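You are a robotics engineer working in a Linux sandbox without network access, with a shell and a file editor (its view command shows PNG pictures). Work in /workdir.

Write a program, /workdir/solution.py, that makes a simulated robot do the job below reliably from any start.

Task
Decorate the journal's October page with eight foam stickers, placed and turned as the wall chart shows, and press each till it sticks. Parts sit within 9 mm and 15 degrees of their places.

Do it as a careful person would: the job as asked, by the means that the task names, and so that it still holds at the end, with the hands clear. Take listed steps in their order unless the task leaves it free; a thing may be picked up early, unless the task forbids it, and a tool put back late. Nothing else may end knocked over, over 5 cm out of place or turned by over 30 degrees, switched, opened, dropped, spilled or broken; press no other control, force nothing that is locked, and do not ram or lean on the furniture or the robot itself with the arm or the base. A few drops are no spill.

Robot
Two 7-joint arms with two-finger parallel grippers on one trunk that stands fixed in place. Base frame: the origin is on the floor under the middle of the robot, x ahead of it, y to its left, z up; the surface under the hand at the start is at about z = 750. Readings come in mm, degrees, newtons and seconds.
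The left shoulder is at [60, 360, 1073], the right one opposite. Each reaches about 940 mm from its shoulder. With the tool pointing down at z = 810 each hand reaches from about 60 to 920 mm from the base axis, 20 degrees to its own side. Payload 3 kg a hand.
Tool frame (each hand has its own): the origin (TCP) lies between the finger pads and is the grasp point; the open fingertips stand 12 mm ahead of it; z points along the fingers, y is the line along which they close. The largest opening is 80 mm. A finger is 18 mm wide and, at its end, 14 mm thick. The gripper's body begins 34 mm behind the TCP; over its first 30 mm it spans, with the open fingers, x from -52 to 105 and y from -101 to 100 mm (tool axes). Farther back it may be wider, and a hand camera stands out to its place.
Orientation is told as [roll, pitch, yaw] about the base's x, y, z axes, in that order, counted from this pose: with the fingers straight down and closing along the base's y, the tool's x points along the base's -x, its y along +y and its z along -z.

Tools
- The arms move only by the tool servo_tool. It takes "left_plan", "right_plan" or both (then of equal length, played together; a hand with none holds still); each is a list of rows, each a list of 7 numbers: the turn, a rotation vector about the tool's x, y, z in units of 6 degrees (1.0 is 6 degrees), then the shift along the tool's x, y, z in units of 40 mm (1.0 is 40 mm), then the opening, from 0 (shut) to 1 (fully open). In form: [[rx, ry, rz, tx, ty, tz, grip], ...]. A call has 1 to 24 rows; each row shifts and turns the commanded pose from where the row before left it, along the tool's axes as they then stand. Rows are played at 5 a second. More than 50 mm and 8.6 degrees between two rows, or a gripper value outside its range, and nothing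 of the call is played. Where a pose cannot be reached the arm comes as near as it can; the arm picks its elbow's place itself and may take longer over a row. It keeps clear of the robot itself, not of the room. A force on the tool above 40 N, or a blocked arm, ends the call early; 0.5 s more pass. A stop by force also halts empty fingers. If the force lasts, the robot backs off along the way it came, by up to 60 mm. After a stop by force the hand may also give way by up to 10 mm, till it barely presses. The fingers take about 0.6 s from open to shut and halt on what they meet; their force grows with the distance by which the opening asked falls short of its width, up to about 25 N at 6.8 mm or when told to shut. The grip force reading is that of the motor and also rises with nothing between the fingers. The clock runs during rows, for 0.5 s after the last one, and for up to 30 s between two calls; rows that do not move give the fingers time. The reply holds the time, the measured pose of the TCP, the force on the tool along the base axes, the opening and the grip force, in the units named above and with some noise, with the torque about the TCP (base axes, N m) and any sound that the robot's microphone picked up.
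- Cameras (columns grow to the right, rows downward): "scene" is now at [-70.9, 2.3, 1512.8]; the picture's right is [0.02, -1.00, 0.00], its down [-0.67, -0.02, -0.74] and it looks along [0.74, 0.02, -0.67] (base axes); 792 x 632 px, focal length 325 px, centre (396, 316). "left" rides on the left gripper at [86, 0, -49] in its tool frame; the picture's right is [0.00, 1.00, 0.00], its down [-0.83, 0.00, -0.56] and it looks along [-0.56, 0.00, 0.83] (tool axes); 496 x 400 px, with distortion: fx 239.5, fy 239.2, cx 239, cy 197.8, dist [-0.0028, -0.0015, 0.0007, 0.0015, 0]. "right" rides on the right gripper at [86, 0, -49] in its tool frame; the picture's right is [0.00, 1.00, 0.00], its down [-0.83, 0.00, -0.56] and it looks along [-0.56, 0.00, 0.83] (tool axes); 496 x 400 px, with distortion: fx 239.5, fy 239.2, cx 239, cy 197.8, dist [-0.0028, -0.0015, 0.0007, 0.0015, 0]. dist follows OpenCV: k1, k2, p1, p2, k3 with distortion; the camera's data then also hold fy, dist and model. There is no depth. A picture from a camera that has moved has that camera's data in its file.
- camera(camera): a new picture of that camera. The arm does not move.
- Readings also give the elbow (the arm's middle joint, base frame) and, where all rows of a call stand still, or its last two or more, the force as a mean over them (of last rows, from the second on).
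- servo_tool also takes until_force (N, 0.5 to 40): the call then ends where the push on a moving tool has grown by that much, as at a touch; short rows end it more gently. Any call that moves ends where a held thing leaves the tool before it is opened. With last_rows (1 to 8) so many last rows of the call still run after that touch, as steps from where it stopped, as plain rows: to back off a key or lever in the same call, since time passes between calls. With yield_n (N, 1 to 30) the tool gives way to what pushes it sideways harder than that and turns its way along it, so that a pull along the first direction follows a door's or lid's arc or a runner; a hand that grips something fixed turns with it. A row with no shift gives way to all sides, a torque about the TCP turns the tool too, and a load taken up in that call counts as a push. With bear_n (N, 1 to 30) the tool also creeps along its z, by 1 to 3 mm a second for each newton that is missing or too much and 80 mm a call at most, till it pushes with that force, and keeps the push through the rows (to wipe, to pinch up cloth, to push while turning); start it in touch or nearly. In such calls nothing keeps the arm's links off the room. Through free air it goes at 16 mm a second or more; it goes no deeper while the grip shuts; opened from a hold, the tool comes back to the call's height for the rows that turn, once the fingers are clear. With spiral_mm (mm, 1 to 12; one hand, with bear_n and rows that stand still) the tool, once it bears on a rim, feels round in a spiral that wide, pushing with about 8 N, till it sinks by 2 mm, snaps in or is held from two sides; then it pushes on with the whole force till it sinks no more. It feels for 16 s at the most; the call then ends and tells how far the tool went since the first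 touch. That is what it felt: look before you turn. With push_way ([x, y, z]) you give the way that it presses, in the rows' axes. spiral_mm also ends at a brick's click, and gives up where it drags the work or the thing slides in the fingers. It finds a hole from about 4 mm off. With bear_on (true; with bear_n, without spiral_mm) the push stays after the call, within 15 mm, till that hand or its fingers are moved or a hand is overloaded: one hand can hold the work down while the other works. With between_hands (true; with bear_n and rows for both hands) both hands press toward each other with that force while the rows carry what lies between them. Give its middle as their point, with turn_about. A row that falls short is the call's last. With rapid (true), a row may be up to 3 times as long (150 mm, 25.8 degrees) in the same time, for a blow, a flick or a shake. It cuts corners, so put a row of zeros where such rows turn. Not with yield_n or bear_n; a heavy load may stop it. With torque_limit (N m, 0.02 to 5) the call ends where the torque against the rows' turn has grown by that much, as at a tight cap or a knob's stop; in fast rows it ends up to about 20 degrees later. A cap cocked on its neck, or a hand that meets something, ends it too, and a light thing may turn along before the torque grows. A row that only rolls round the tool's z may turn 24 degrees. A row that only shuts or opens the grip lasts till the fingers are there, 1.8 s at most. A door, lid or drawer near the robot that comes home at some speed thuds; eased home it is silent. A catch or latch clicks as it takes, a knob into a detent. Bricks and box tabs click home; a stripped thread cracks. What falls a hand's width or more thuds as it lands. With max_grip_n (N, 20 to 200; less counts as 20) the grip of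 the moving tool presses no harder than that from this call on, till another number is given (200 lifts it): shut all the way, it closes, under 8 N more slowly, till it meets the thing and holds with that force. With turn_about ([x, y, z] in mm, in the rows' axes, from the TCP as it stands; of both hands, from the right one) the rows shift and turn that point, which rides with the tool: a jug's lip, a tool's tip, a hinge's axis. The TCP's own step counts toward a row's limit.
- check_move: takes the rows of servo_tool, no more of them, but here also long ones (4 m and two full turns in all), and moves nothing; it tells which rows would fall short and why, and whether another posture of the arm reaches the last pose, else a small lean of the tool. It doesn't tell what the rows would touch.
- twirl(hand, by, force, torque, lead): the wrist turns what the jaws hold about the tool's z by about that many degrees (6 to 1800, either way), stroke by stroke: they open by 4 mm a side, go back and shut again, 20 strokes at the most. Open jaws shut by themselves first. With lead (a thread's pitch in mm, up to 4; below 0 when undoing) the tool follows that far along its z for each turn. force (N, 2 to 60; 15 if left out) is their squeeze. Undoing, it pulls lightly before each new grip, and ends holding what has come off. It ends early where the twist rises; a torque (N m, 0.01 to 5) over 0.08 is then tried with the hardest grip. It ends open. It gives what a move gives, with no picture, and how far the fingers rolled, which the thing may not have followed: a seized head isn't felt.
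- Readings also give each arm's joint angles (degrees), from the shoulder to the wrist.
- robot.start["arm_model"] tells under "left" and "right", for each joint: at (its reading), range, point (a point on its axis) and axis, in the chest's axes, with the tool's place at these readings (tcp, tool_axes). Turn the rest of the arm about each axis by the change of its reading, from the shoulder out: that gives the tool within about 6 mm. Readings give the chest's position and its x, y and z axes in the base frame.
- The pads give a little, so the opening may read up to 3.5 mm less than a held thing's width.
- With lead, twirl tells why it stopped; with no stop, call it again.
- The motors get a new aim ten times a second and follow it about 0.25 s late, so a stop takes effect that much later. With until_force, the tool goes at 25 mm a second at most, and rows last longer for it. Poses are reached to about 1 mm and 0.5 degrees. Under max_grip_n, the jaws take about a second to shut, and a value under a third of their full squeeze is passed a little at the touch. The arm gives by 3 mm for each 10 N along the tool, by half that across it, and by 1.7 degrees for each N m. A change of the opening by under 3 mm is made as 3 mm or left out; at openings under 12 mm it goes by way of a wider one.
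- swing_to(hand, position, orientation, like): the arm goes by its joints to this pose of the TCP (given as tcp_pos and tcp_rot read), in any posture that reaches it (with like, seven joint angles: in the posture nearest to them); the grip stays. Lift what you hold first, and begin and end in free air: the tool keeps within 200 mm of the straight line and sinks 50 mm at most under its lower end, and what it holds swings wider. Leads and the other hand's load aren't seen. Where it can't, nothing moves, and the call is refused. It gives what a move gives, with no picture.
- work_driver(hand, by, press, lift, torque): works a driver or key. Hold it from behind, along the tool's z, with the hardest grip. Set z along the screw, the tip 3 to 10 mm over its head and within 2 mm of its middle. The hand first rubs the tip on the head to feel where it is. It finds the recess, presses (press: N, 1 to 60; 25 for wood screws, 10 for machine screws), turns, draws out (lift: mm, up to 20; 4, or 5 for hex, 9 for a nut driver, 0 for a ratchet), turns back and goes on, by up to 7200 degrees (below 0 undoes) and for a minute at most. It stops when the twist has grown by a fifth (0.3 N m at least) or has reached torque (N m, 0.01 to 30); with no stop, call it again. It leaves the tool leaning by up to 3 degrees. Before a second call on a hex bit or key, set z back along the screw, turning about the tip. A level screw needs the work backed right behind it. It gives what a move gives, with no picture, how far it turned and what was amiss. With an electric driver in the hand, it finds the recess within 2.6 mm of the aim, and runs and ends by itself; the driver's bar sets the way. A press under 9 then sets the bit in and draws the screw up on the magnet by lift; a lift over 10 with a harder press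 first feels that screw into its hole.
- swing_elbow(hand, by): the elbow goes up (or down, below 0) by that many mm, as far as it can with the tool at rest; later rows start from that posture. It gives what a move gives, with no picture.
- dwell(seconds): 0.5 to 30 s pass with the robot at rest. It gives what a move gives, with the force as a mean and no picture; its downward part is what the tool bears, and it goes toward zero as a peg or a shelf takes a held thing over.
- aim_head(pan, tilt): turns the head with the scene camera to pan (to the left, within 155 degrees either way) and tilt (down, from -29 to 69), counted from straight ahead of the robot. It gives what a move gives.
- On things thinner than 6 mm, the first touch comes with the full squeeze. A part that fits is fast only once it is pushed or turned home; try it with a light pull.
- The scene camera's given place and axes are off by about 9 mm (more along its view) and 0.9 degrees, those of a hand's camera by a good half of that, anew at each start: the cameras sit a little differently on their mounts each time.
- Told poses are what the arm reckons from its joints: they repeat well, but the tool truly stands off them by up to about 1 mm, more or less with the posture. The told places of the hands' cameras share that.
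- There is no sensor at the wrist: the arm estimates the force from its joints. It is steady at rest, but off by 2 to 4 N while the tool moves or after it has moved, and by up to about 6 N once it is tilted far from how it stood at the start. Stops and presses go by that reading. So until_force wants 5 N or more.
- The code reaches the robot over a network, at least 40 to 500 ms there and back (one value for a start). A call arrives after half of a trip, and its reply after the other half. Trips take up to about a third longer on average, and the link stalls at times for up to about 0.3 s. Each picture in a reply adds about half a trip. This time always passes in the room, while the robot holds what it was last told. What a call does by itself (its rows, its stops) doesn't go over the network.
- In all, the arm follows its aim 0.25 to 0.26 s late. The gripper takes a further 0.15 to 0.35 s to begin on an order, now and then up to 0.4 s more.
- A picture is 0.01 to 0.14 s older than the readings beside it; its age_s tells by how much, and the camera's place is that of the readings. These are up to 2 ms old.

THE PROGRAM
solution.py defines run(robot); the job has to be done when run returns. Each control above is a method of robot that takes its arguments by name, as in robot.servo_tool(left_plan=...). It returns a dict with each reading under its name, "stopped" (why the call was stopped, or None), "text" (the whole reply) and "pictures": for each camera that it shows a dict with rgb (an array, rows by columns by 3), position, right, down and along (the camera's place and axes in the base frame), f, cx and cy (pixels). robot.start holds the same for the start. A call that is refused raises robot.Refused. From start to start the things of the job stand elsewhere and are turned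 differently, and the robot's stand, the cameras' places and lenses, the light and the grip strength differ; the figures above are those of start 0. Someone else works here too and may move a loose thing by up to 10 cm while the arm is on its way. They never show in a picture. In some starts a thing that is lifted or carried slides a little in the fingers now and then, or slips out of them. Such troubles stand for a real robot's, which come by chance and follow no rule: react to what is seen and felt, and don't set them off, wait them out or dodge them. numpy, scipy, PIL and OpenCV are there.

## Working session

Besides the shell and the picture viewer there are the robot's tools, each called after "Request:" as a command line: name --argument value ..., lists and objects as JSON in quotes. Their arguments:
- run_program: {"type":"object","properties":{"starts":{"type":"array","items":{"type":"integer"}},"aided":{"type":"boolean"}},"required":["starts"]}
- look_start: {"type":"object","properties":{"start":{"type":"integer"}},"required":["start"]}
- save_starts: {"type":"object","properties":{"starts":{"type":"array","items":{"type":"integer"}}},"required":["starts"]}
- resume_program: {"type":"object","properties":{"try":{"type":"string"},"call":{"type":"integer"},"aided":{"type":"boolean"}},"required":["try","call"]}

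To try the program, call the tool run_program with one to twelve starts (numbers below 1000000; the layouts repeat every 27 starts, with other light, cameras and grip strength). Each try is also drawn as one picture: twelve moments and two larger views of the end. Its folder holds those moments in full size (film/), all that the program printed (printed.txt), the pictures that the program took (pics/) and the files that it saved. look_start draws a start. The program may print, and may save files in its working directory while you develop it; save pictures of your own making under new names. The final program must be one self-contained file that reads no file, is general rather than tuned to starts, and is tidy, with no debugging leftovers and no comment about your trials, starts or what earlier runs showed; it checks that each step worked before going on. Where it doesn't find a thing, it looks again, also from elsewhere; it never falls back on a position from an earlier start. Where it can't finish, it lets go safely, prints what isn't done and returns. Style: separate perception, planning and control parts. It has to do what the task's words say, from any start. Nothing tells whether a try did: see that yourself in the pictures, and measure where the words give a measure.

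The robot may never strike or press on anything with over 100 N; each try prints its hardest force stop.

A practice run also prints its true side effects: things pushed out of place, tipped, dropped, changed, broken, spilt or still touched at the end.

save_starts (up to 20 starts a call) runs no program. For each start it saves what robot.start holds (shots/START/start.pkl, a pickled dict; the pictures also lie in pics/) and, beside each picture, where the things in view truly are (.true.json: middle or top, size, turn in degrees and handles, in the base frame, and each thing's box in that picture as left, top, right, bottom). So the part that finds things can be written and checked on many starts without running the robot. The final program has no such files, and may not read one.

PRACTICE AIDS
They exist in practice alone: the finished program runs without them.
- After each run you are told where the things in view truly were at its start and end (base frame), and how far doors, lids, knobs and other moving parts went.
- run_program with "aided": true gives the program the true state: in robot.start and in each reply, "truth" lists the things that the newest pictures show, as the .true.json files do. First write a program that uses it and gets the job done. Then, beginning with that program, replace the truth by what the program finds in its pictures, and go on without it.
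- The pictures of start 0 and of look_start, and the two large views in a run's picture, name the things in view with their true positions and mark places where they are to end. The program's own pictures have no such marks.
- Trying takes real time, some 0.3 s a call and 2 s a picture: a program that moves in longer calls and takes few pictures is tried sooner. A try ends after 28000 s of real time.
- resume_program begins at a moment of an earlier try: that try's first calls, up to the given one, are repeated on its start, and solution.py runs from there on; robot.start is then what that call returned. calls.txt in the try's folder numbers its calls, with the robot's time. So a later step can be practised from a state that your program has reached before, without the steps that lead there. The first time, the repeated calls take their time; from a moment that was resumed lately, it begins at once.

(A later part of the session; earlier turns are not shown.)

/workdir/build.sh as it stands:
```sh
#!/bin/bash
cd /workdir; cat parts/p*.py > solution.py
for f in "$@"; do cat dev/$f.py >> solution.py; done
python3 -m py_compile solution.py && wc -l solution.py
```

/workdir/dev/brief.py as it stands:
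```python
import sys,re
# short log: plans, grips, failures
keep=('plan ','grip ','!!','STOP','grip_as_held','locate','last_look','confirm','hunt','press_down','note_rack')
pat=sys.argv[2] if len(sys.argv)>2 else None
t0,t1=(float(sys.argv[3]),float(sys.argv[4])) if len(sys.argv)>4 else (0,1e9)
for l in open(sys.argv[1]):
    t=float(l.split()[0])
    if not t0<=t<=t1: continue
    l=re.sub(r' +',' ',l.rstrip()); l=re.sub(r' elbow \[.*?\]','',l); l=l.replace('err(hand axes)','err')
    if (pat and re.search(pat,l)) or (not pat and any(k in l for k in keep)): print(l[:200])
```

```bash
cd /workdir; for s in 4002 3011 4011; do echo == $s; python3 dev/brief.py runs/038_start$s/log.txt . 60 200 | cut -c1-210 | head -70; done
```

```text
== 4002
 71.9 c45 note_rack View (775.3 -68.2 778.0 8.0) -> None (776.9 -67.9 778.0 8.0) rails [-53.6 5.5 72.9]
 71.9 c45 locate ice cream -> (852.9 -62.6 782.0 -2.4) off [375.23 2.18] TRUE (853.5 -63.6 782.0 -3.0) tilt 0 err [ 0.9 -0.6] 1
 71.9 c45 plan [4.84 [[3.42 right <x-2.9 y-12.1 yaw60 t-20 d7.5 o52.5 w49.4 c1.2>] (531.1 200.2 761.0 -0.3)]]
 71.9 c45 pick right ice cream <x-2.9 y-12.1 yaw60 t-20 d7.5 o52.5 w49.4 c1.2>
 81.3 c48 last_look right ice cream [7.00 12.00] -> (852.4 -64.9 782.0 -2.4) TRUE (853.5 -63.6 782.0 -3.0) tilt 0 err [-1.7 0.2] 1
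 87.6 c51 feel_down [849. -76.8 785.9 57.6 -20. ] 11.00 -> False right pose [849.6 -76.4 786. 57.7 -20.2] F [ 1. -2. -2.5] open 61.6 asked 61.5 sq 0.0 z1072
 89.3 c52 STOP stopped in row 4 (right hand): the held thing left the tool; the comma right pose [849.3 -76.7 786. 57.7 -20.2] F [ 0.7 -1.8 -2.4] open 38.2 asked 43.4 sq 10.2 z1072
 93.9 c55 squeeze_to 43.4: !38.2/10.2 44.1/2.3 43.7/2.6 43.7/3.0
 93.9 c55 grip 49.45 6.00 -> True right pose [849.4 -76.8 786. 57.7 -20.2] F [ 0.8 -2.1 -2.5] open 43.7 asked 43.4 sq 3.0 z1072
 109.7 c62 note_rack View (776.9 -67.9 778.0 8.0) -> None (777.1 -68.2 778.0 7.9) rails [-53.6 5.5 72.9]
 109.7 c62 locate ice cream -> (854.0 -63.7 782.0 -3.1) off [376.74 2.89] TRUE (854.5 -64.6 782.0 -3.0) tilt 0 err [ 0.8 -0.5] -0
 109.7 c62 plan [5.73 [[4.31 right <x-2.9 y-12.1 yaw60 t-20 d7.5 o52.5 w49.4 c1.2>] (531.1 200.2 761.0 -0.3)]]
 109.7 c62 pick right ice cream <x-2.9 y-12.1 yaw60 t-20 d7.5 o52.5 w49.4 c1.2>
 118.4 c65 last_look right ice cream [7.00 12.00] -> (853.4 -65.5 782.0 -3.1) TRUE (854.5 -64.6 782.0 -3.0) tilt 0 err [-1.4 0.4] -0
 123.7 c67 feel_down [849.8 -77.4 785.9 56.9 -20. ] 11.00 -> False right pose [850.1 -77.5 785.8 57. -20.2] F [ 1. -1.2 -1.8] open 60.8 asked 61.5 sq 0.1 z1073
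 125.3 c68 STOP stopped in row 3 (right hand): the held thing left the tool; the comma right pose [850. -77.4 785.9 57. -20.2] F [ 1. -1.2 -1.6] open 38.6 asked 43.4 sq 12.2 z1073
 129.9 c71 squeeze_to 43.4: !38.6/12.2 44.1/2.5 44.1/2.9 44.1/2.1
 129.9 c71 grip 49.45 6.00 -> True right pose [849.9 -77.3 785.9 57. -20.2] F [ 1. -1.2 -1.7] open 44.1 asked 43.4 sq 2.1 z1074
 145.9 c78 note_rack View (777.1 -68.2 778.0 7.9) -> None (777.1 -67.9 778.0 7.9) rails [-53.6 5.5 72.9]
 145.9 c78 locate ice cream -> (854.9 -63.6 782.0 -2.9) off [377.00 2.68] TRUE (855.5 -64.6 782.0 -3.0) tilt 0 err [ 1. -0.5] 0
 145.9 c78 plan [6.22 [[4.80 right <x-2.9 y-12.1 yaw60 t-20 d7.5 o52.5 w49.4 c1.2>] (531.1 200.2 761.0 -0.3)]]
 145.9 c78 pick right ice cream <x-2.9 y-12.1 yaw60 t-20 d7.5 o52.5 w49.4 c1.2>
 154.4 c81 last_look right ice cream [7.00 12.00] -> (854.0 -66.0 782.0 -2.9) TRUE (855.5 -64.6 782.0 -3.0) tilt 0 err [-2.1 0.5] 0
 159.7 c83 feel_down [850.4 -77.9 785.9 57.1 -20. ] 11.00 -> False right pose [849.7 -78.4 786.3 57. -19.9] F [ 0.8 -2. -1.5] open 60.8 asked 61.5 sq 0.1 z1073
 161.4 c84 STOP stopped in row 3 (right hand): the held thing left the tool; the comma right pose [850.3 -77.3 786.2 57. -19.9] F [ 0.6 -2.5 -1.2] open 38.6 asked 43.4 sq 11.9 z1071
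 165.1 c86 STOP stopped in row 2 (right hand): the held thing left the tool; the comma right pose [850.4 -77.4 786.3 57. -19.9] F [ 0.4 -2.6 -1.4] open 38.6 asked 43.4 sq 10.9 z1072
 168.1 c89 squeeze_to 43.4: !38.6/11.9 44.9/2.3 !38.6/10.9 43.3/0.0 43.3/0.1 43.3/0.1
 172.2 c92 squeeze_to 40.2: 40.2/0.1 40.2/0.0 40.2/0.1
 172.2 c92 grip 49.45 6.00 -> False right pose [850.4 -77.4 786.3 57. -19.9] F [ 0.5 -2.6 -1.4] open 40.2 asked 40.2 sq 0.1 z1072
 172.2 c92 !! pick Failure the fingers didn't get hold of it
 172.2 c92 let_go
 181.1 c97 note_rack View (777.1 -67.9 778.0 7.9) -> None (775.7 -68.1 778.0 8.0) rails [-53.6 5.5 72.9]
 181.1 c97 locate donut -> (715.4 -26.9 782.0 7.5) off [249.97 7.79] TRUE (715.5 -27.1 782.0 7.0) tilt 0 err [0.1 0.2] 1
 181.1 c97 plan [3.69 [[2.06 right <x0.2 y-2.1 yaw108 t8 d2.5 o32.2 w29.2 c-0.0>] (539.2 208.2 761.0 -0.3)]]
 181.1 c97 pick right donut <x0.2 y-2.1 yaw108 t8 d2.5 o32.2 w29.2 c-0.0>
 189.1 c100 last_look right donut [7.00 12.00] -> (716.6 -26.5 782.0 7.9) TRUE (715.5 -27.1 782.0 7.0) tilt 0 err [ 0. -1.3] 1
 193.8 c102 feel_down [717.1 -28.5 789.6 115.9 8. ] 11.00 -> False right pose [717.6 -28.8 789.6 116.1 8.1] F [-1.1 -0.7 -0.7] open 42.5 asked 41.2 sq 0.2 z1167
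 195.5 c103 STOP stopped in row 4 (right hand): the held thing left the tool; the comma right pose [717.4 -28.9 789.8 116.1 8.1] F [-1.4 -0.7 -0.6] open 20.7 asked 23.2 sq 17.2 z1168
 199.6 c106 squeeze_to 23.2: !20.7/17.2 24.2/3.4 24.2/3.5 24.2/2.9
 199.6 c106 grip 29.19 6.00 -> True right pose [717.4 -29. 789.8 116.1 8.1] F [-1.4 -0.9 -0.8] open 24.2 asked 23.2 sq 2.9 z1168
== 3011
 73.2 c42 note_page View -> True None (602.6 329.2 757.0 -0.1) []
 80.3 c44 stickers_around [784.5 12.3] -> dict 8
 88.2 c46 note_rack View (777.3 20.4 778.0 1.8) -> None (777.5 19.8 778.0 1.8) rails [-54.8 5.4 74.1]
 88.2 c46 locate ice cream -> (854.6 16.5 782.0 -8.7) off [395.95 8.65] TRUE (853.9 16.0 782.0 -9.0) tilt 0 err [-0.8 -0.3] 0
 88.2 c46 plan [16.17 [[14.70 left <x9.7 y-0.3 yaw192 t40 d2.5 o46.5 w43.0 c6.7>] (530.6 301.3 761.0 29.9)]]
 88.2 c46 pick left ice cream <x9.7 y-0.3 yaw192 t40 d2.5 o46.5 w43.0 c6.7>
 96.3 c49 last_look left ice cream [7.00 12.00] -> (853.5 16.0 782.0 -8.6) TRUE (853.9 16.0 782.0 -9.0) tilt 0 err [0.3 0. ] 0
 102.0 c51 feel_down [ 863.1 14.2 791.5 -176.6 40. ] 11.00 -> False left pose [ 863.8 14.1 791.2 -176.7 40.2] F [-3. 0.3 1.3] open 56.0 asked 55.5 sq 0.0 z1047
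 104.1 c52 STOP stopped in row 3 (left hand): the held thing left the tool; the comman left pose [ 864.2 14.2 792. -176.7 40.2] F [-2.9 0.3 1.4] open 32.0 asked 37.0 sq 15.3 z1048
 108.0 c54 STOP stopped in row 2 (left hand): the held thing left the tool; the comman left pose [ 864.2 14.3 792.2 -176.7 40.2] F [-2.8 0.3 1.4] open 31.8 asked 37.0 sq 14.8 z1048
 112.0 c57 squeeze_to 37.0: !32.0/15.3 38.2/3.7 !31.8/14.8 37.5/3.0 37.8/3.2 37.8/3.6
 112.0 c57 grip 43.01 6.00 -> True left pose [ 864.3 14.3 792.3 -176.7 40.2] F [-2.8 0.2 1.6] open 37.8 asked 37.0 sq 3.6 z1048
 126.4 c64 note_rack View (777.5 19.8 778.0 1.8) -> None (777.5 19.6 778.0 1.7) rails [-54.8 5.4 74.1]
 126.4 c64 hunt ice cream
 141.5 c73 confirm tint (884.1 15.5 754.0 10.8) -> [(882.8 15.4 762.3 10.9 lean 0 18) [View View]]
 141.5 c73 note_litter [View View] [882.8 15.4] 80.00 -> None 147
 141.5 c73 locate ice cream -> (882.8 15.4 761.4 10.9 lean 0 18) off [410.25 10.98] TRUE (882.1 14.9 762.0 10.0) tilt 17 err [-0.7 -0.5] 1
 146.7 c75 note_rack View (777.5 19.6 778.0 1.7) -> None (778.1 19.4 778.0 1.7) rails [-54.8 5.4 74.1]
 146.7 c75 locate donut -> (721.8 67.5 782.0 1.2) off [257.77 1.34] TRUE (720.5 66.1 782.0 1.0) tilt 0 err [-1.4 -1.4] 0
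 146.7 c75 plan [4.27 [[2.75 left <x0.3 y-1.7 yaw72 t0 d5.0 o35.8 w32.8 c1.6>] (538.6 309.3 761.0 -0.1)]]
 146.7 c75 pick left donut <x0.3 y-1.7 yaw72 t0 d5.0 o35.8 w32.8 c1.6>
 163.3 c79 last_look left donut [7.00 12.00] -> (720.5 67.3 782.0 1.7) TRUE (720.5 66.1 782.0 1.0) tilt 0 err [1.2 0.3] 1
 169.3 c81 feel_down [720.9 65.6 786. 73.7 0. ] 11.00 -> False left pose [720.5 65.5 786.2 73.7 0. ] F [1.4 0.8 1.5] open 44.8 asked 44.8 sq 0.1 z1192
 171.4 c82 STOP stopped in row 2 (left hand): the held thing left the tool; the comman left pose [720.6 65.5 786.3 73.7 0. ] F [1.7 0.5 0.8] open 26.2 asked 26.8 sq 7.1 z1192
 176.3 c85 squeeze_to 26.8: !26.2/7.1 26.2/7.4 26.2/7.3 26.2/7.4
 176.3 c85 grip 32.80 6.00 -> True left pose [720.6 65.5 786.3 73.7 0. ] F [1.8 0.2 0.1] open 26.2 asked 26.8 sq 7.4 z1192
 192.2 c92 note_rack View (778.1 19.4 778.0 1.7) -> None (776.4 18.0 778.0 1.8) rails [-54.8 5.4 74.1]
 192.2 c92 locate donut -> (720.2 65.8 782.0 1.0) off [259.30 1.06] TRUE (720.5 66.1 782.0 1.0) tilt 0 err [-0.4 0.2] -0
 192.2 c92 plan [4.20 [[2.68 left <x0.3 y-1.7 yaw72 t0 d5.0 o35.8 w32.8 c1.6>] (538.6 309.3 761.0 -0.1)]]
 192.2 c92 pick left donut <x0.3 y-1.7 yaw72 t0 d5.0 o35.8 w32.8 c1.6>
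 199.4 c95 last_look left donut [7.00 12.00] -> (720.0 66.9 782.0 1.5) TRUE (720.5 66.1 782.0 1.0) tilt 0 err [0.6 0.7] 1
== 4011
 60.3 c46 note_page View -> True None (600.5 229.1 757.0 -0.4) []
 79.7 c53 stickers_around [786.3 -74.8] -> dict 8
 91.7 c56 note_rack View (779.5 -70.0 778.0 6.7) -> None (779.7 -69.9 778.0 6.5) rails [-54.1 5.5 73.3]
 91.7 c56 locate ice cream -> (855.9 -66.5 782.0 -3.8) off [381.99 3.36] TRUE (856.6 -67.7 782.0 -4.0) tilt 0 err [ 1.2 -0.7] 0
 91.7 c56 plan [5.62 [[4.14 right <x-3.0 y-12.1 yaw60 t-20 d7.5 o52.0 w49.0 c1.4>] (536.3 193.6 761.0 -0.4)]]
 91.7 c56 pick right ice cream <x-3.0 y-12.1 yaw60 t-20 d7.5 o52.0 w49.0 c1.4>
 101.8 c60 last_look right ice cream [7.00 12.00] -> (856.4 -66.8 782.0 -3.6) TRUE (856.6 -67.7 782.0 -4.0) tilt 0 err [0.7 0.6] 0
 106.7 c62 feel_down [852.7 -78.7 785.9 56.4 -20. ] 11.00 -> False right pose [853.2 -79. 786.8 56.6 -19.9] F [2.4 0. 2.3] open 61.0 asked 61.0 sq 0.0 z1067
 111.0 c65 squeeze_to 43.0: 43.9/2.1 43.9/2.3 43.9/2.7
 111.0 c65 grip 49.02 6.00 -> True right pose [853.2 -79. 786.8 56.6 -19.9] F [ 2.2 -0. 1.8] open 43.9 asked 43.0 sq 2.7 z1067
 127.0 c72 note_rack View (779.7 -69.9 778.0 6.5) -> None (780.5 -70.1 778.0 6.3) rails [-54.1 5.5 73.3]
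 127.0 c72 locate ice cream -> (857.3 -67.3 782.0 -3.9) off [383.40 3.51] TRUE (857.6 -68.7 782.0 -4.0) tilt 0 err [ 1. -1.] 0
 127.0 c72 plan [5.89 [[4.41 right <x-3.0 y-12.1 yaw60 t-20 d7.5 o52.0 w49.0 c1.4>] (536.3 193.6 761.0 -0.4)]]
 127.0 c72 pick right ice cream <x-3.0 y-12.1 yaw60 t-20 d7.5 o52.0 w49.0 c1.4>
 135.2 c75 last_look right ice cream [7.00 12.00] -> (857.9 -67.9 782.0 -3.8) TRUE (857.6 -68.7 782.0 -4.0) tilt 0 err [0.8 0.1] 0
 140.3 c77 feel_down [854.2 -79.8 785.9 56.2 -20. ] 11.00 -> False right pose [854.4 -79.2 786.4 56. -20. ] F [ 0.9 -1.9 2.8] open 61.0 asked 61.0 sq 0.0 z1062
 144.8 c80 squeeze_to 43.0: 43.9/2.4 43.9/2.5 43.9/2.4
 144.8 c80 grip 49.02 6.00 -> True right pose [854.3 -79.3 786.6 56. -20. ] F [ 0.9 -1.6 2.9] open 43.9 asked 43.0 sq 2.4 z1062
 160.8 c87 note_rack View (780.5 -70.1 778.0 6.3) -> None (780.4 -70.5 778.0 6.3) rails [-54.1 5.5 73.3]
 160.8 c87 locate ice cream -> (857.9 -67.5 782.0 -2.9) off [383.84 2.46] TRUE (858.5 -68.7 782.0 -3.0) tilt 0 err [ 1.2 -0.6] 0
 160.8 c87 plan [7.86 [[6.38 right <x-2.4 y-11.4 yaw66 t-25 d7.5 o52.9 w49.9 c3.9>] (536.3 193.6 761.0 -0.4)]]
 160.8 c87 pick right ice cream <x-2.4 y-11.4 yaw66 t-25 d7.5 o52.9 w49.9 c3.9>
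 169.0 c90 last_look right ice cream [7.00 12.00] -> (859.1 -67.4 782.0 -2.6) TRUE (858.5 -68.7 782.0 -3.0) tilt 0 err [1.4 0. ] 0
 174.1 c92 feel_down [856.2 -78.7 786.2 63.4 -25. ] 11.00 -> False right pose [856.2 -78.2 786.3 63.5 -24.8] F [1.1 0.4 3.1] open 61.9 asked 61.9 sq 0.1 z1057
 178.4 c95 squeeze_to 43.9: 44.8/2.2 44.8/2.3 44.8/2.6
 178.4 c95 grip 49.92 6.00 -> True right pose [856.2 -78.3 786.5 63.5 -24.8] F [1.1 0.3 3.8] open 44.8 asked 43.9 sq 2.6 z1057
 191.3 c102 note_rack View (780.4 -70.5 778.0 6.3) -> None (779.9 -69.5 778.0 6.6) rails [-54.1 5.5 73.3]
 191.3 c102 locate donut -> (720.6 -26.8 782.0 6.7) off [251.88 7.15] TRUE (720.1 -28.1 782.0 6.0) tilt 0 err [1.4 0.2] 1
 191.3 c102 plan [3.26 [[1.67 right <x0.1 y-1.6 yaw108 t0 d5.0 o32.1 w29.1 c-0.6>] (536.4 209.6 761.0 -0.4)]]
 191.3 c102 pick right donut <x0.1 y-1.6 yaw108 t0 d5.0 o32.1 w29.1 c-0.6>
 198.3 c105 last_look right donut [7.00 12.00] -> (721.1 -26.6 782.0 6.4) TRUE (720.1 -28.1 782.0 6.0) tilt 0 err [ 1. -1.5] 0
```

```bash
cd /workdir; python3 dev/brief.py runs/038_start3011/log.txt . 937 985 | cut -c1-230 | head -20; echo; python3 dev/brief.py runs/038_start4000/log.txt . 706 760 | cut -c1-230 | head -20; echo; python3 dev/brief.py runs/038_start4002/log.txt . 442 495 | cut -c1-230 | head -20; cat runs/038_*/log.txt | grep -o 'squeeze_to.*' | awk '{n=gsub(/!/,"!"); c[n]++} END{for(k in c) print k, c[k]}'
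```

```text
 942.9 c414 note_rack View (777.1 20.6 778.0 1.8) -> None (777.1 20.6 778.0 1.8) rails [-54.8 5.4 74.1]
 942.9 c414 locate chocolate cake -> (782.2 -45.4 782.0 21.7) off [415.01 21.77] TRUE (782.2 -43.2 782.0 22.0) tilt 0 err [-1.8 1.2] -0
 942.9 c414 plan [5.32 [[5.32 right <x-3.6 y-6.8 yaw48 t-8 d0.0 o24.5 w24.5 c1.0>] None]]
 942.9 c414 feel_page right chocolate cake
 942.9 c414 pick right chocolate cake <x-3.6 y-6.8 yaw48 t-8 d0.0 o24.5 w24.5 c1.0>
 951.6 c417 last_look right chocolate cake [7.00 12.00] -> (781.6 -44.5 782.0 21.9) TRUE (782.2 -43.2 782.0 22.0) tilt 0 err [-1.5 0.1] -0
 957.6 c419 feel_down [780.8 -52.2 792.8 69.9 -8. ] 11.00 -> False right pose [780.5 -52.4 793.7 69.8 -7.7] F [-0.8 -0.5 0.9] open 33.8 asked 33.5 sq 0.0 z1142
 962.9 c422 squeeze_to 20.0: 21.8/0.0 21.8/0.1 21.8/0.1
 968.1 c425 squeeze_to 16.8: 16.8/0.1 16.8/0.1 16.8/0.1
 968.1 c425 grip 24.55 4.50 -> False right pose [781.3 -52.4 793.7 69.8 -7.7] F [-0.6 -0.1 0.4] open 16.8 asked 16.8 sq 0.1 z1141
 968.1 c425 !! pick Failure the fingers didn't get hold of it
 968.1 c425 let_go
 972.6 c427 withdraw
 972.6 c427 let_go

 710.4 c375 note_rack View (754.3 -135.4 778.0 4.5) -> None (754.6 -134.8 778.0 4.9) rails [-54.7 5.5 73.8]
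 710.4 c375 locate cheesecake -> (762.4 -141.6 782.0 1.3) off [401.18 1.39] TRUE (761.6 -140.2 782.0 2.0) tilt 0 err [-1.6 0.4] -1
 710.4 c375 plan [3.42 [[3.42 right <x-2.3 y4.0 yaw132 t0 d0.0 o21.1 w21.1 c0.4>] None]]
 710.4 c375 pick right cheesecake <x-2.3 y4.0 yaw132 t0 d0.0 o21.1 w21.1 c0.4>
 717.0 c378 last_look right cheesecake [7.00 12.00] -> (762.1 -141.6 782.0 1.1) TRUE (761.6 -140.2 782.0 2.0) tilt 0 err [-1.4 0.7] -1
 721.6 c380 feel_down [ 759.7 -137.7 790.6 133.1 0. ] 11.00 -> False right pose [ 759.3 -137.2 790.4 132.9 0.1] F [ 0.5 -0.6 0.7] open 31.9 asked 30.1 sq 0.0 z1177
 723.5 c381 STOP stopped in row 4 (right hand): the held thing left the tool; the comma right pose [ 759.3 -137.2 790.3 132.9 0.1] F [ 0.6 -0.6 0.8] open 13.9 asked 16.6 sq 20.2 z1177
 733.6 c387 squeeze_to 16.6: !13.9/20.2 13.9/20.5 13.9/20.2 13.9/20.2 13.9/20.9 13.9/20.3 13.9/19.9
 738.1 c390 squeeze_to 19.8: 20.1/0.3 20.1/0.0 20.1/0.4
 738.1 c390 grip 21.14 4.50 -> False right pose [ 759.2 -137.1 790.3 133. 0.1] F [ 0.6 -0.8 0.9] open 20.1 asked 19.8 sq 0.4 z1177
 738.1 c390 !! pick Failure the fingers didn't get hold of it
 738.1 c390 let_go
 747.1 c395 note_rack View (754.6 -134.8 778.0 4.9) -> None (754.8 -134.8 778.0 4.8) rails [-54.7 5.5 73.8]
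 747.1 c395 hunt cheesecake
 757.5 c404 confirm tint (762.8 -141.6 782.0 1.2) -> [(762.5 -141.6 782.0 1.0) [View View]]
 757.5 c404 note_litter [View View] [ 762.5 -141.6] 80.00 -> None 0
 757.5 c404 locate cheesecake -> (762.5 -141.6 782.0 1.0) off [401.23 1.16] TRUE (761.6 -140.2 782.0 1.0) tilt 0 err [-1.6 0.3] 0
 757.5 c404 plan [3.42 [[3.42 right <x-2.3 y4.0 yaw132 t0 d0.0 o21.1 w21.1 c0.4>] None]]
 757.5 c404 pick right cheesecake <x-2.3 y4.0 yaw132 t0 d0.0 o21.1 w21.1 c0.4>

 452.0 c228 note_rack View (777.8 -67.8 778.0 7.6) -> None (777.6 -67.6 778.0 7.6) rails [-53.6 5.5 72.9]
 452.0 c228 locate macaron -> (842.7 -11.5 782.0 8.2) off [301.35 8.41] TRUE (842.7 -13.1 782.0 8.0) tilt 0 err [ 0.6 -1.5] 0
 452.0 c228 plan [8.36 [[8.36 right <x-10.9 y0.0 yaw0 t-20 d2.5 o27.2 w22.4 c4.6>] None]]
 452.0 c228 pick right macaron <x-10.9 y0.0 yaw0 t-20 d2.5 o27.2 w22.4 c4.6>
 463.6 c232 last_look right macaron [7.00 12.00] -> (840.6 -13.1 782.0 7.9) TRUE (842.7 -13.1 782.0 8.0) tilt 0 err [-2.1 0.3] -0
 469.0 c234 feel_down [829.7 -14.6 790.9 7.9 -20. ] 11.00 -> False right pose [830.2 -14.8 790.6 8.1 -19.6] F [ 0.5 -1.8 -1.3] open 36.7 asked 36.2 sq 0.0 z1094
 473.6 c237 squeeze_to 16.4: 16.8/0.0 16.8/0.2 16.8/0.1
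 477.7 c240 squeeze_to 13.2: 12.9/0.0 12.9/0.1 12.9/0.1
 477.7 c240 grip 22.36 6.00 -> False right pose [830.3 -14.8 790.8 8.1 -19.6] F [ 0.5 -1.9 -1.4] open 12.9 asked 13.2 sq 0.1 z1094
 477.7 c240 !! pick Failure the fingers didn't get hold of it
 477.7 c240 let_go
 487.2 c245 note_rack View (777.6 -67.6 778.0 7.6) -> None (775.5 -68.3 778.0 7.7) rails [-53.6 5.5 72.9]
 487.2 c245 locate strawberry -> (722.2 -82.4 782.0 7.8) off [391.09 8.04] TRUE (722.7 -83.4 782.0 7.0) tilt 0 err [-0.3 1.1] 1
 487.2 c245 plan [1.80 [[1.80 left <x1.1 y-1.7 yaw264 t-8 d5.0 o35.9 w32.9 c0.7>] None]]
 487.2 c245 pick left strawberry <x1.1 y-1.7 yaw264 t-8 d5.0 o35.9 w32.9 c0.7>
0 41
1 52
2 9
```

```bash
cd /workdir; cat parts/p8*
```

```text
# ---------------------------------------------------------------------------------------------
# The job
# ---------------------------------------------------------------------------------------------

CLOSE_ENOUGH = (4.0, 6.0)     # offset and turn at which a sticker is left where it lies
GOOD_ENOUGH = (6.0, 10.0)     # the same, once it has been moved several times
TOLERANCE = (9.0, 15.0)
PRESS_FORCE, PRESS_SECONDS = 9.0, 2.0
LEAST_LEAN = 12.0             # a sticker that seems to lean less is handled as a level one
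RELAY_COST = 1.2              # of laying a sticker down on its way, to grip it anew
CLEAR_COST = 25.0             # a dearer move would bring the fingers onto something
MOVES_IN_A_ROW, MOST_MOVES, MOST_VAIN_HUNTS = 5, 14, 3    # for each sticker
ROUNDS = 4


def within(offset, limits):
    return offset[0] <= limits[0] and offset[1] <= limits[1]


class Desk:
    """What is known of the things on the desk."""

    def __init__(self, obstacles, page):
        self.obstacles, self.page = obstacles, page
        self.places = {}     # of the stickers, where they were last seen or let go
        self.rack = None
        self.litter = np.zeros((0, 2))    # points of other low things, which may roll at a touch

    def on_page(self, place, margin=0.0):
        over = np.all(np.abs(self.page.inward(place.xy)) < PAGE_SIZE / 2 + margin)
        return over and place.z < RAIL_Z

    def beyond_spine(self, point):
        return np.all(self.page.inward(point) > PAGE_SIZE / 2 * [-1.1, 1.0])

    def in_plain_view(self, place):
        """Whether a sticker at this place lies level, with no rail to hide it."""
        return not place.lean and (place.z > RAIL_Z or not self.rack.covers(place.xy))

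    def page_moved_to(self, page):
        for sticker, place in self.places.items():
            if self.on_page(place):
                self.places[sticker] = page.carrying(place.relative_to(self.page))
        self.page = page

    def rack_moved(self, seen):
        """Follow the rack after some of the untouched stickers on it, and those after the rack."""
        self.rack.follow(seen)
        for sticker, home in self.rack.homes.items():
            self.places[sticker] = seen.get(sticker, self.rack.place.carrying(home))

    def note_litter(self, views, middle, reach):
        """Replace what is known of the other low things around a point by what views show."""
        self.litter = self.litter[np.abs(self.litter - middle).max(1) > reach]
        found = loose_things(views, middle, reach, self.around(None).clutter)
        self.litter = np.r_[self.litter, found]

    def grounds(self, point, reach):
        """The heights that a sticker can rest on within reach of a point."""
        beyond_page = np.max(np.abs(self.page.inward(point)) - PAGE_SIZE / 2)
        heights = [] if beyond_page < -reach or self.rack.covers(point, -reach) else [TABLE_Z]
        if beyond_page < reach:
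            heights += [PAGE_Z]
        if self.rack.covers(point, reach):
            heights += [RACK_FLOOR_Z, RAIL_Z]
        return heights

    def settled(self, sticker, place):
        """A roughly measured place, corrected by what the sticker must be resting on."""
        if place.lean < LEAST_LEAN:
            place = Place(*place[:4])
        errors = sticker.lowest_at(place) - np.array(self.grounds(place.xy, 15.0))
        error = min(errors, key=abs)
        resting = abs(error) < 3.0 + place.lean / 10 or errors.max() < 0.0
        return place._replace(z=place.z - error) if resting else place

    def gripping_places(self, sticker):
        """Level places to take a sticker at; for a leaning one, also lower and toward its foot."""
        place = self.places[sticker]
        if not place.lean:
            return [place]
        downhill = np.array([place.lean_y, -place.lean_x]) / place.lean
        tips = [z for z in [*self.grounds(place.xy, 30.0), place.z - 8.0]
                if max(place.z - 16.0, TABLE_Z) <= z < place.z - 1.0]
        return [Place(*(place.xy + aside * downhill), z + THICKNESS, place.turn)
                for z, aside in product(tips or [TABLE_Z], (0.0, 4.0, 8.0, 12.0))]

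    def around(self, handled):
        """What is in the way when a sticker is handled."""
        spine = PAGE_SIZE[1] / 2
        facing_page = grid(np.arange(-105.0, 106.0, 3.0), np.arange(spine + 1, spine + 40, 4.0))
        this_page = grid(np.linspace(-0.5, 0.5, 53), np.linspace(-0.5, 0.5, 35)) * PAGE_SIZE
        points = [self.rack.tops(), at_height(self.litter, self.page.z),
                  at_height(self.page.outward(this_page.reshape(-1, 2)), self.page.z),
                  at_height(self.page.outward(facing_page.reshape(-1, 2)), self.page.z + 8.0)]
        for sticker, place in self.places.items():
            if sticker is not handled:
                rings = np.r_[sticker.outline[::3], 0.5 * sticker.outline[::12]]
                points.append(place.on_face(turned(rings, place.turn)))
        return Surroundings(self.obstacles, np.concatenate(points))

    def raised_things(self, handled):
        clutter = self.around(handled).clutter
        return clutter[np.abs(clutter[:, 2] - self.page.z) > 1.0, :2]

    def goal_is_free(self, sticker):
        room = np.float32(self.page.carrying(sticker.goal).outward(sticker.face.outline))
        return not any(cv2.intersectConvexConvex(room, np.float32(place.outward(other.outline)))[0]
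                       for other, place in self.places.items() if other is not sticker)

    def table_spots(self):
        """Points of the table before the journal."""
        ahead = -PAGE_SIZE[0] / 2 - np.array([75.0, 110.0, 145.0])
        return self.page.outward(grid(ahead, np.arange(-240.0, 121.0, 40.0)).reshape(-1, 2))

    def resting_places(self, sticker, lettering):
        """Free places on the page where a sticker can be laid to be gripped anew."""
        spots = grid(np.arange(-80.0, 81.0, 8.0), np.arange(-44.0, 45.0, 8.0)).reshape(-1, 2)
        taken = np.r_[self.page.inward(self.raised_things(sticker)), lettering.points[::20]]
        room = cKDTree(taken).query(spots)[0] - np.linalg.norm(sticker.outline, axis=1).max()
        room = np.minimum(room, 8.0) - 0.01 * np.linalg.norm(spots - [-50, -20], axis=1)
        chosen = []
        for spot in spots[np.argsort(-room)[:np.sum(room > -2.0)]]:
            if all(np.linalg.norm(spot - other) > 35 for other in chosen):
                chosen.append(spot)
        return [self.page.carrying(Place(*spot, THICKNESS, turn))
                for spot in chosen[:4] for turn in (0, 30, -30, 60, -60, 90, -90, 135, -135, 180)]


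def places_to_look(middle):
    """A point, then points around it, the nearest first."""
    offsets = grid(*[170.0 * np.arange(-3, 4)] * 2).reshape(-1, 2)
    points = middle + offsets[np.argsort(np.linalg.norm(offsets, axis=1), kind="stable")]
    return [point for point in points if 380 < point[0] < 950 and abs(point[1]) < 500]


class Job:
    def __init__(self, robot):
        self.arms = {hand: Arm(robot, hand) for hand in HANDS}
        self.working = None
        self.desk = self.lettering = None
        self.stickers = []
        self.penalties = defaultdict(float)    # sticker's side -> added costs of its grips
        self.lost = set()      # stickers whose place and height must be found anew
        self.ways = {}         # sticker -> points that it was carried over, the last first
        self.moves, self.vain_hunts = Counter(), Counter()
        self.placed, self.pressed = set(), set()
        self.troubles = {}

    # --- moving ---

    def go(self, arm, pose, pace=40.0):
        arm.follow(plan_route(arm.hand, arm.pose, pose, self.desk.obstacles, arm.holding), pace)

    def travel(self, hand, pose):
        """Take an empty hand to a pose, with the other one out of the way."""
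        arm = self.arms[hand]
        if self.working != hand or arm.wound_up:
            self.park()
        self.working = hand
        try:
            self.go(arm, pose)
        except OutOfReach:
            self.park()
            self.working = hand
            self.go(arm, pose)
        return arm

    def park(self):
        """Take the working hand aside, and unwind its arm there."""
        arm = self.arms.get(self.working)
        if arm is None:
            return
        try:
            self.go(arm, PARKED[arm.hand])
        except OutOfReach:
            if np.linalg.norm(arm.pose[:3] - PARKED[arm.hand][:3]) > 100.0:
                raise
        if arm.wound_up or np.linalg.norm(arm.pose - PARKED[arm.hand]) > 5.0:
            arm.swing_home()
        self.working = None

    def with_change_of_arm(self, hand, cost):
        return cost + (0.0 if hand == self.working else 0.7)

    def overview(self, point, z, distance, frames=1):
        """A steep view of a point of the desk by the better placed arm; None if out of reach."""
        plans = {hand: plan_view(hand, np.r_[point, z], distance, self.desk.obstacles, arm.pose)
                 for hand, arm in self.arms.items()}
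        hand = min(HANDS, key=lambda hand: self.with_change_of_arm(hand, plans[hand][0]))
        cost, pose = plans[hand]
        if not np.isfinite(cost):
            return None
        self.arms[hand].set_opening(FULL_OPENING)
        try:
            return self.travel(hand, pose).look(frames)
        except OutOfReach:
            return None

    # --- getting ready ---

    def face_wall(self, arm):
        """Yield views of the wall ahead from several places."""
        side = np.sign(SHOULDER[arm.hand][1])
        for x, y, z in ((680, 250, 1100), (680, 80, 1100), (640, 420, 1100), (600, 200, 1220),
                        (660, 330, 1040), (620, 130, 1040), (600, 500, 1160)):
            arm.follow([np.array([x, side * y, z, 0.0, CAMERA_SLANT - 90.0])])
            yield arm.look()

    def calibrate(self, arm):
        """Measure how the camera sits, from views that show each pad against the bare wall."""
        arm.set_opening(FULL_OPENING)
        marks = {}
        for view in self.face_wall(arm):
            marks = {side: pad_marks(view, side) or marks.get(side) for side in (-1, 1)}
            mount = measure_mount(view, marks) if all(marks.values()) else None
            if mount is not None:
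                arm.mount = mount
                return
        raise Failure(f"the {arm.hand} camera doesn't show the finger pads")

    def study_chart(self, arm):
        """Find the chart, judge its distance from two views, and read it from close by."""
        for far in self.face_wall(arm):
            far_corners = find_chart_frame(far)
            if far_corners is None:
                continue
            closer = 70.0 * unit(far.rays(far_corners).mean(0))
            arm.follow([raised(arm.pose + np.r_[closer, 0, 0], 20.0)])
            near = arm.look()
            near_corners = find_chart_frame(near)
            if near_corners is None:
                continue
            frame = triangulate([far, near], [far_corners, near_corners])
            distance = max(np.ptp(frame[:, 2]) * near.lens[1, 1] / 250.0, 220.0)
            for farther, aside in ((1.0, 0.0), (1.1, 50.0), (1.25, -50.0)):
                eye = frame.mean(0) + [-farther * distance, aside, 0.23 * farther * distance]
                pose = np.r_[eye - arm.axes @ CAMERA_AT, arm.pose[3:]]
                if np.isfinite(reach_costs(arm.hand, pose[None])[0]):
                    arm.follow([pose])
                    view = arm.look(frames=4)
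                    corners = find_chart_frame(view)
                    chart = None if corners is None else read_chart(view, corners)
                    if chart:
                        return chart
        return None

    def scan(self, arm, point):
        """A view of the desk around a point from well above, and the stereo points in it."""
        middle = aimed_poses(np.r_[point, TABLE_Z], 390.0, [0.0], [10.0])[0]
        views = []
        for step in ((0, 0), (0, 40), (-40, 0), (0, -40), (40, 0)):
            arm.follow([middle + np.r_[step, 0, 0, 0]])
            views.append(arm.look())
        return views[0], stereo_points(views)

    def prepare(self):
        for arm in self.arms.values():
            arm.follow([raised(arm.pose, max(1050.0 - arm.pose[2], 0.0)), PARKED[arm.hand]])
        chart, scans = None, []
        for hand, point in (("left", (640, 180)), ("right", (700, -120))):
            arm = self.arms[hand]
            self.calibrate(arm)
            chart = chart or self.study_chart(arm)
            scans.append(self.scan(arm, point))
            arm.follow([PARKED[hand]])
        if not chart:
            raise Failure("the wall chart couldn't be read")
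        self.stickers, self.lettering = chart
        views, points = zip(*scans)
        ahead = views[0].on_level([views[0].lens[:2, 2]], PAGE_Z)[0]
        self.desk = Desk(Obstacles(np.concatenate(points)), Place(*ahead, PAGE_Z, 0.0))
        if not self.note_page(views[0], reach=220.0):
            self.see_page()
        self.find_rack(views[::-1])

    def stickers_around(self, point):
        """The places of the stickers that lie at the rails' height around a point."""
        places = {}
        for distance in (240.0, 290.0, 200.0):
            view = self.overview(point, RAIL_Z, distance)
            for sticker in self.stickers if view else ():
                seen = sticker.pattern.search(view, Place(*point, RAIL_Z + THICKNESS, 0.0), 140)
                if seen and seen.score > sticker.pattern.sure_score:
                    places[sticker] = seen.place
            if len(places) in (0, STICKER_COUNT):
                break
            point = np.mean([place.xy for place in places.values()], 0)
        return places

    def find_rack(self, views):
        """Note where the stickers lie on the first green thing that carries most of them."""
        middle = np.mean([view.eye[:2] for view in views], 0)
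        others = (self.overview(point, RAIL_Z, 330.0) for point in places_to_look(middle))
        for view in filter(None, chain(views, others)):
            for patch in green_patches(view):
                places = self.stickers_around(patch)
                if len(places) > STICKER_COUNT // 2:
                    self.desk.rack = Rack(places)
                    self.lost = set(self.stickers) - set(places)
                    self.desk.places = places | dict.fromkeys(self.lost, self.desk.rack.place)
                    return
        raise Failure("the rack with the stickers wasn't found")

    # --- looking ---

    def note_page(self, view, reach=130.0):
        page = self.desk.page
        seen = (self.lettering.search(view, page, 15, 8) if reach < 200 else None) \
            or self.lettering.search(view, page, reach, 45)
        if seen:
            self.desk.page_moved_to(seen.place)
        return bool(seen)

    def see_page(self):
        """Measure the page's place; returns a view of the whole page."""
        for point in places_to_look(self.desk.page.xy):
< truncated lines 320-412 >
...lf, arm, sticker, limits):
        """From just above a sticker, measure its place once more."""
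        expected, hover = self.desk.places[sticker], arm.pose
        seen = sticker.pattern.search(arm.look(), expected, 12, 30)
        if not seen:    # a lamp may glare on it from just there
            self.go(arm, way_up(arm.hand, hover, 50.0, self.desk.obstacles)[0])
            seen = sticker.pattern.search(arm.look(), expected, 12, 30)
            self.go(arm, hover)
        if not (seen and within(seen.place.offset_from(expected), limits)):
            self.lost.add(sticker)
            raise Failure("it wasn't where it had been seen")
        return seen.place

    # --- handling ---

    def taking_costs(self, hand, sticker, grips):
        """For each of a sticker's gripping places, the costs of these grips there."""
        desk, around = self.desk, self.desk.around(sticker)
        return np.array([picking_costs(hand, grips, level, around)
                         + leaning_costs(grips, desk.places[sticker], level)
                         for level in desk.gripping_places(sticker)])

    def plan_move(self, sticker, most_cost):
        """The grip for a sticker's next move, and the resting place if the move ends at one."""
        desk, grips = self.desk, grip_contacts(sticker.up).copy()
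        source, around = desk.places[sticker], desk.around(sticker)
        grips.span += 0.1 * source.lean
        grips.cost += self.penalties[sticker.up]
        at_source = {hand: self.with_change_of_arm(hand, self.taking_costs(hand, sticker, grips))
                     .min(0) for hand in HANDS}
        if sticker.up is sticker.back:
            at_end = {hand: toppling_costs(hand, grips, source) for hand in HANDS}
        elif desk.goal_is_free(sticker):
            goal = desk.page.carrying(sticker.goal)
            at_end = {hand: laying_costs(hand, grips, goal, around) for hand in HANDS}
        else:
            raise Impasse("another sticker lies in its place")
        rests = desk.resting_places(sticker, self.lettering)
        relay_cost = RELAY_COST * (1 + self.moves[sticker] / 3)
        cost, move = plan_transfer(grips, at_source, at_end, rests, around, relay_cost)
        if cost >= most_cost:
            raise Impasse("no grip on it is within reach and clear of other things")
        return move

    def discourage(self, side, grip, by):
        """Make like grips less welcome, should the sticker need moving again."""
        grips = grip_contacts(side)
        alike = np.abs(wrapped(2 * (grips.yaw - grip.yaw))) < 20
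        self.penalties[side] += by * alike * (1 + 0.5 * (grips.tilt == grip.tilt))

    def transfer(self, sticker, most_cost):
        """Move a sticker a step on: to its goal, onto its back, or to where that can be done."""
        desk = self.desk
        (_, hand, grip), rest = self.plan_move(sticker, most_cost)
        end_on_page = rest.relative_to(desk.page) if rest else sticker.goal
        if on_rail(desk.places[sticker]) and not (grip.depth or self.arms[hand].touches):
            self.feel_page(hand, sticker)
        self.moves[sticker] += 1
        self.discourage(sticker.up, grip, 0.4)
        self.ways.pop(sticker, None)
        self.pressed.clear()    # the fingers may brush any of them loose
        try:
            arm = self.pick(hand, sticker, grip)
        except Failure:
            self.discourage(sticker.up, grip, 1.2)
            raise
        arm.trail = [arm.pose]
        try:
            arm.follow([raised(arm.pose, 12.0 + grip.depth)], pace=4.0)
            if sticker.up is sticker.back and not rest:
                self.topple(arm, sticker, grip)
            else:
                self.lay(arm, sticker, grip, end_on_page)
        except Failure:
            desk.places[sticker] = Place(*arm.pose[:2], TABLE_Z + THICKNESS, 0.0)
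            self.ways[sticker] = subdivided([*arm.trail, arm.pose], 20.0, 360.0)[::-1, :2]
            raise

    def feel_page(self, hand, sticker):
        """Touch the page at a free place, so that the hand can then skim closely over a rail."""
        for rest in self.desk.resting_places(sticker, self.lettering):
            pose = within_twist(hand, np.array([*rest.xy, PAGE_Z + TIP_REACH, rest.turn, 0.0]))
            if approach_costs(hand, pose[None], self.desk.obstacles)[0] < 1.0:
                arm = self.travel(hand, hover_over(hand, pose, self.desk.obstacles))
                arm.set_opening(15.0)
                arm.set_down(pose)
                arm.follow([raised(pose, 20.0)])
                return

    def pick(self, hand, sticker, grip):
        desk = self.desk
        best = self.taking_costs(hand, sticker, alone(grip)).argmin()
        pose = contact_poses(hand, grip, desk.gripping_places(sticker)[best])
        arm = self.travel(hand, hover_over(hand, pose, desk.obstacles))
        arm.set_opening(grip.span + 2 * PICK_PLAY)
        if desk.in_plain_view(desk.places[sticker]):
            desk.places[sticker] = self.last_look(arm, sticker, (7.0, 12.0))
            pose = contact_poses(hand, grip, desk.places[sticker])
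        # From here on, a step that goes wrong may leave the sticker anywhere.
        desk.rack.homes.pop(sticker, None)
        self.lost.add(sticker)
        place = desk.places[sticker]
        if on_rail(place):
            arm.feel_down(raised(pose, arm.touch_height - (grip.depth or -0.7)), 11.0)
        else:
            arm.set_down(pose, 4.0 if desk.on_page(place) and not place.lean else 28.0)
        if arm.pose[2] - tip_depth(grip.tilt) - arm.touch_height > place.z - 1.5:
            raise Failure("a finger came down on something")
        if not arm.grip(grip.width, SQUASH if grip.depth else 0.75 * SQUASH):
            raise Failure("the fingers didn't get hold of it")
        return arm

    def carry(self, arm, pose):
        """Take a held sticker to a pose."""
        if arm.holding:
            self.go(arm, pose, pace=25.0)
        if not arm.holding:
            raise Failure("it slipped out of the fingers")

    def grip_as_held(self, arm, sticker, grip):
        """The grip as the camera shows it now; as it was, if the sticker doesn't show clearly."""
        hand = hand_place(arm.pose)
        turn = hand.turn - grip.yaw
        expected = Place(*(hand.xy - turned([grip.x, grip.y], turn)),
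                         hand.z - tip_depth(grip.tilt) + THICKNESS + grip.depth, turn)
        squash = np.clip(arm.opening / grip.width, 0.7, 1.0)
        seen = grip.tilt > -15 and sticker.pattern.search(arm.look(), expected, 10, 36, squash)
        if not seen:
            return grip
        held, relative = grip.copy(), hand.relative_to(seen.place)
        held.x, held.y, held.yaw = relative.x, relative.y, relative.turn
        return held

    def topple(self, arm, sticker, grip):
        """Let go of a held sticker upright and moving, so that it trips over onto its back."""
        desk = self.desk
        start, end = plan_stroke(arm.hand, arm.pose, desk.table_spots(),
                                 desk.around(sticker).clutter[:, :2], desk.obstacles)
        self.carry(arm, upright_over(start))
        try:
            arm.follow([raised(start, 60.0)])
            arm.raise_elbow()
            arm.follow([start], pace=20.0)
            arm.let_go_moving(end, grip.span + 25.0)
        finally:
            arm.follow([raised(arm.pose, 30.0), upright_over(arm.pose)])
        desk.places[sticker] = Place(*(0.6 * start + 0.4 * end)[:2], TABLE_Z + THICKNESS, 0.0)

    def lay(self, arm, sticker, grip, end_on_page):
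        """Carry a held sticker to a place on the page, and let go of it there."""
        desk, hand = self.desk, arm.hand
        planned = desk.page.carrying(end_on_page)
        laying = contact_poses(hand, grip, planned)
        for distance in (115.0, 200.0):
            cost, pose = plan_view(hand, np.r_[desk.page.xy, PAGE_Z], distance, desk.obstacles,
                                   laying, steadiness=3.0)
            if np.isfinite(cost):
                self.carry(arm, pose)
                if self.note_page(arm.look()):
                    break
        around, grips, end = desk.around(sticker), alone(grip), desk.page.carrying(end_on_page)
        if not within(end.offset_from(planned), (4.0, 2.0)):
            spots = at_height(desk.table_spots(), TABLE_Z + THICKNESS)
            ends = [end, *desk.resting_places(sticker, self.lettering),
                    *(Place(*spot, planned.turn) for spot in spots)]
            end = next((end for end in ends
                        if laying_costs(hand, grips, end, around)[0] < CLEAR_COST), None)
            if end is None:
                raise Failure("there is no place to lay it with this grip")
        self.carry(arm, raised(contact_poses(hand, grip, end), 15.0))
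        held = self.grip_as_held(arm, sticker, grip)
        if np.isfinite(pose_costs(hand, contact_poses(hand, held, end)[None], desk.obstacles)[0]):
            grip = held
        pose = contact_poses(hand, grip, end)
        lift = LIFTS[release_costs(grips, pose[None], around).argmin()]
        if lift:
            arm.feel_down(raised(pose, arm.touch_height + lift), 4.0)
        else:
            arm.set_down(pose)
        arm.set_opening(grip.span + 2 * RELEASE_PLAY)
        desk.places[sticker] = end
        self.lost.discard(sticker)
        arm.follow([raised(arm.pose, 10.0)], pace=5.0)
        arm.set_opening(arm.asked_opening + 12.0)    # in case it still hangs on a pad
        arm.follow([raised(arm.pose, 12.0)], pace=12.0)

    def press(self, sticker):
        """Press a sticker onto the page with the shut fingertips."""
        place, contacts, costs = self.desk.places[sticker], press_contacts(), {}
        for hand, arm in self.arms.items():
            poses = raised(contact_poses(hand, contacts, place), THICKNESS)
            costs[hand] = (self.with_change_of_arm(hand, contacts.cost)
                           + approach_costs(hand, poses, self.desk.obstacles)
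                           + 0.002 * np.abs(poses[:, 3] - arm.pose[3]))
        cost, hand, contact = cheapest(costs, contacts)
        if not np.isfinite(cost):
            raise Failure("the fingers can't get at it")
        pose = contact_poses(hand, contact, place)
        arm = self.travel(hand, hover_over(hand, pose, self.desk.obstacles))
        place = self.last_look(arm, sticker, (6.0, 10.0))
        arm.set_opening(0.0)
        top = raised(contact_poses(hand, contact, place), THICKNESS)
        if arm.press_down(top, PRESS_FORCE, PRESS_SECONDS) < 0.8 * PRESS_FORCE:
            raise Failure("it wasn't pressed hard enough")

    # --- the steps of the job ---

    def offset(self, sticker):
        """How far a sticker is from its goal, by what was last seen."""
        return self.desk.places[sticker].offset_from(self.desk.page.carrying(sticker.goal))

    def lies_at_goal(self, sticker, limits):
        flat = sticker.up is sticker.face and not self.desk.places[sticker].lean
        return flat and within(self.offset(sticker), limits)

    def give_up_step(self, sticker, failure):
        self.troubles[sticker] = str(failure)
        self.let_go()

    def bring_to_goal(self, sticker, most_cost):
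        """Look and move a sticker in turn, until it is seen to lie at its goal."""
        for moves_left in range(MOVES_IN_A_ROW, -1, -1):
            try:
                self.locate(sticker)
                limits = CLOSE_ENOUGH if self.moves[sticker] < 3 else GOOD_ENOUGH
                if self.lies_at_goal(sticker, limits):
                    self.placed.add(sticker)
                    return
                if not moves_left or self.moves[sticker] >= MOST_MOVES:
                    raise Impasse("it couldn't be brought to its place")
                self.transfer(sticker, most_cost)
            except Failure as failure:
                self.give_up_step(sticker, failure)
                if isinstance(failure, Impasse):
                    return

    def fasten(self, sticker):
        """Press a placed sticker; after a press that didn't work, look for it and press anew."""
        for attempt in range(3):
            try:
                if attempt:
                    self.locate(sticker)
                if self.lies_at_goal(sticker, TOLERANCE):
                    self.press(sticker)
                    self.pressed.add(sticker)
                return
            except Failure as failure:
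                self.give_up_step(sticker, failure)

    def inspect(self):
        """Look at the page, and strike off the stickers that aren't at their goals any more."""
        for sticker in [sticker for sticker in self.stickers if sticker in self.placed]:
            try:
                self.locate(sticker)
                if not self.lies_at_goal(sticker, np.add(GOOD_ENOUGH, 1.0)):
                    raise Failure("it was shifted from its place")
            except Failure as failure:
                self.troubles[sticker] = str(failure)
                self.placed.discard(sticker)
                self.pressed.discard(sticker)

    def decorate(self):
        for _ in range(ROUNDS):
            for most_cost, sticker in product((CLEAR_COST, CLEAR_COST, np.inf), self.stickers):
                if sticker not in self.placed:
                    self.bring_to_goal(sticker, most_cost)
            for sticker in self.stickers:
                if sticker in self.placed - self.pressed:
                    self.fasten(sticker)
            self.inspect()
            if len(self.pressed) == len(self.stickers):
                return

    def let_go(self):
        """Free the working hand: set down what it holds, and lift it off the desk."""
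        arm = self.arms.get(self.working)
        if arm is None:
            return
        if arm.holding:
            arm.shift(DOWN * (arm.pose[2] - TABLE_Z), 3.0, rest=0, until_force=6.0)
            arm.shift(-DOWN, 1.0)
        if arm.asked_opening > 0.0:
            arm.set_opening(max(arm.asked_opening, arm.opening) + SQUASH + 2 * RELEASE_PLAY)
        arm.shift(-DOWN * max(CARRY_Z - arm.pose[2], 0.0), 10.0)

    def withdraw(self):
        self.let_go()
        self.park()

    def report(self):
        for sticker in self.stickers:
            if sticker in self.pressed:
                distance, turn = self.offset(sticker)
                print(f"Done: {sticker.name}, off by {distance:.1f} mm and {turn:.0f} degrees.")
            else:
                trouble = self.troubles.get(sticker, "it wasn't placed and pressed")
                print(f"Not done: {sticker.name}: {trouble}.")


def run(robot):
    job = Job(robot)
    try:
        job.prepare()
        job.decorate()
    except Failure as failure:
        print(f"The job was given up: {failure}.")
    try:
        job.withdraw()
    except Failure as failure:
        print(f"The hands couldn't be parked: {failure}.")
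    job.report()
```

```bash
cd /workdir; cp -r parts dev/parts_038; ./build.sh; awk 'length>100{print FILENAME": "FNR}' solution.py; python3 - <<'E'
import ast,re,collections
src=open('/workdir/solution.py').read()
t=ast.parse(src)
names=collections.Counter(re.findall(r'[A-Za-z_][A-Za-z_0-9]*',src))
defs=set()
for n in ast.walk(t):
    if isinstance(n,(ast.FunctionDef,ast.ClassDef)): defs.add(n.name)
    elif isinstance(n,ast.Name) and isinstance(n.ctx,ast.Store): defs.add(n.id)
    elif isinstance(n,ast.Attribute) and isinstance(n.ctx,ast.Store): defs.add(n.attr)
    elif isinstance(n,(ast.Import,ast.ImportFrom)):
        for a in n.names: defs.add((a.asname or a.name).split('.')[0])
    elif isinstance(n,ast.arg): defs.add(n.arg)
print([d for d in defs if names[d]<2])
E
sed -n 1,60p solution.py; grep -n -i -E 'trial|run 0|start [0-9]|debug|earlier' solution.py
```

```text
2258 solution.py
[]
"""Decorate the journal's October page with foam stickers, as the wall chart shows.

The chart is read with a hand camera: it gives the look, outline and place of every sticker
and the lettering by which the page is recognised. Each sticker is then found, gripped by its
edges, laid on the page and measured there. When all lie right, each is pressed with a felt force.

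Lengths are in mm, angles in degrees, forces in N; places are in the base frame unless said
otherwise. The parts of this file: geometry, perception, planning, control, and the job.
"""

from collections import Counter, defaultdict
from dataclasses import dataclass
from functools import cached_property, lru_cache
from itertools import chain, product
from typing import NamedTuple

import cv2
import numpy as np
from scipy import ndimage
from scipy.optimize import least_squares
from scipy.spatial import cKDTree
from scipy.spatial.transform import Rotation

HANDS = ("left", "right")
STICKER_COUNT = 8

# The things of the job.
TABLE_Z = 750.0
PAGE_SIZE = np.array([210.0, 140.0])   # from bottom to top, and across
PAGE_Z = TABLE_Z + 7.0                 # face of the page
RAIL_Z = TABLE_Z + 28.0                # top of the rack's rails
RAIL_WIDTH = 12.0
RACK_FLOOR_Z = TABLE_Z + 10.0
RACK_HALF_SIZE = 86.0
THICKNESS = 4.0                        # of a sticker
BORDER = 1.5                           # white rim of a sticker around what is seen of its print

# The gripper, in tool axes.
FULL_OPENING = 80.0
TIP_REACH = 12.0                       # fingertips ahead of the TCP
FINGER_HALF_WIDTH = 9.0
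FINGER_THICKNESS = 14.0
CAMERA_AT = np.array([86.0, 0.0, -49.2])
CAMERA_SLANT = 34.2                    # between the camera's view and the fingers


class Failure(Exception):
    """A step could not be done; the text says why."""


class OutOfReach(Failure):
    """An arm could not get to a pose, though it met nothing."""


class Impasse(Failure):
    """There is no use in trying the step again before something else has changed."""


# ---------------------------------------------------------------------------------------------
# Geometry
332:        trial, errors = view.with_mount(mount), []
335:            errors.extend(np.diag(trial.pixels(view.from_tool(points))) - seen)
```

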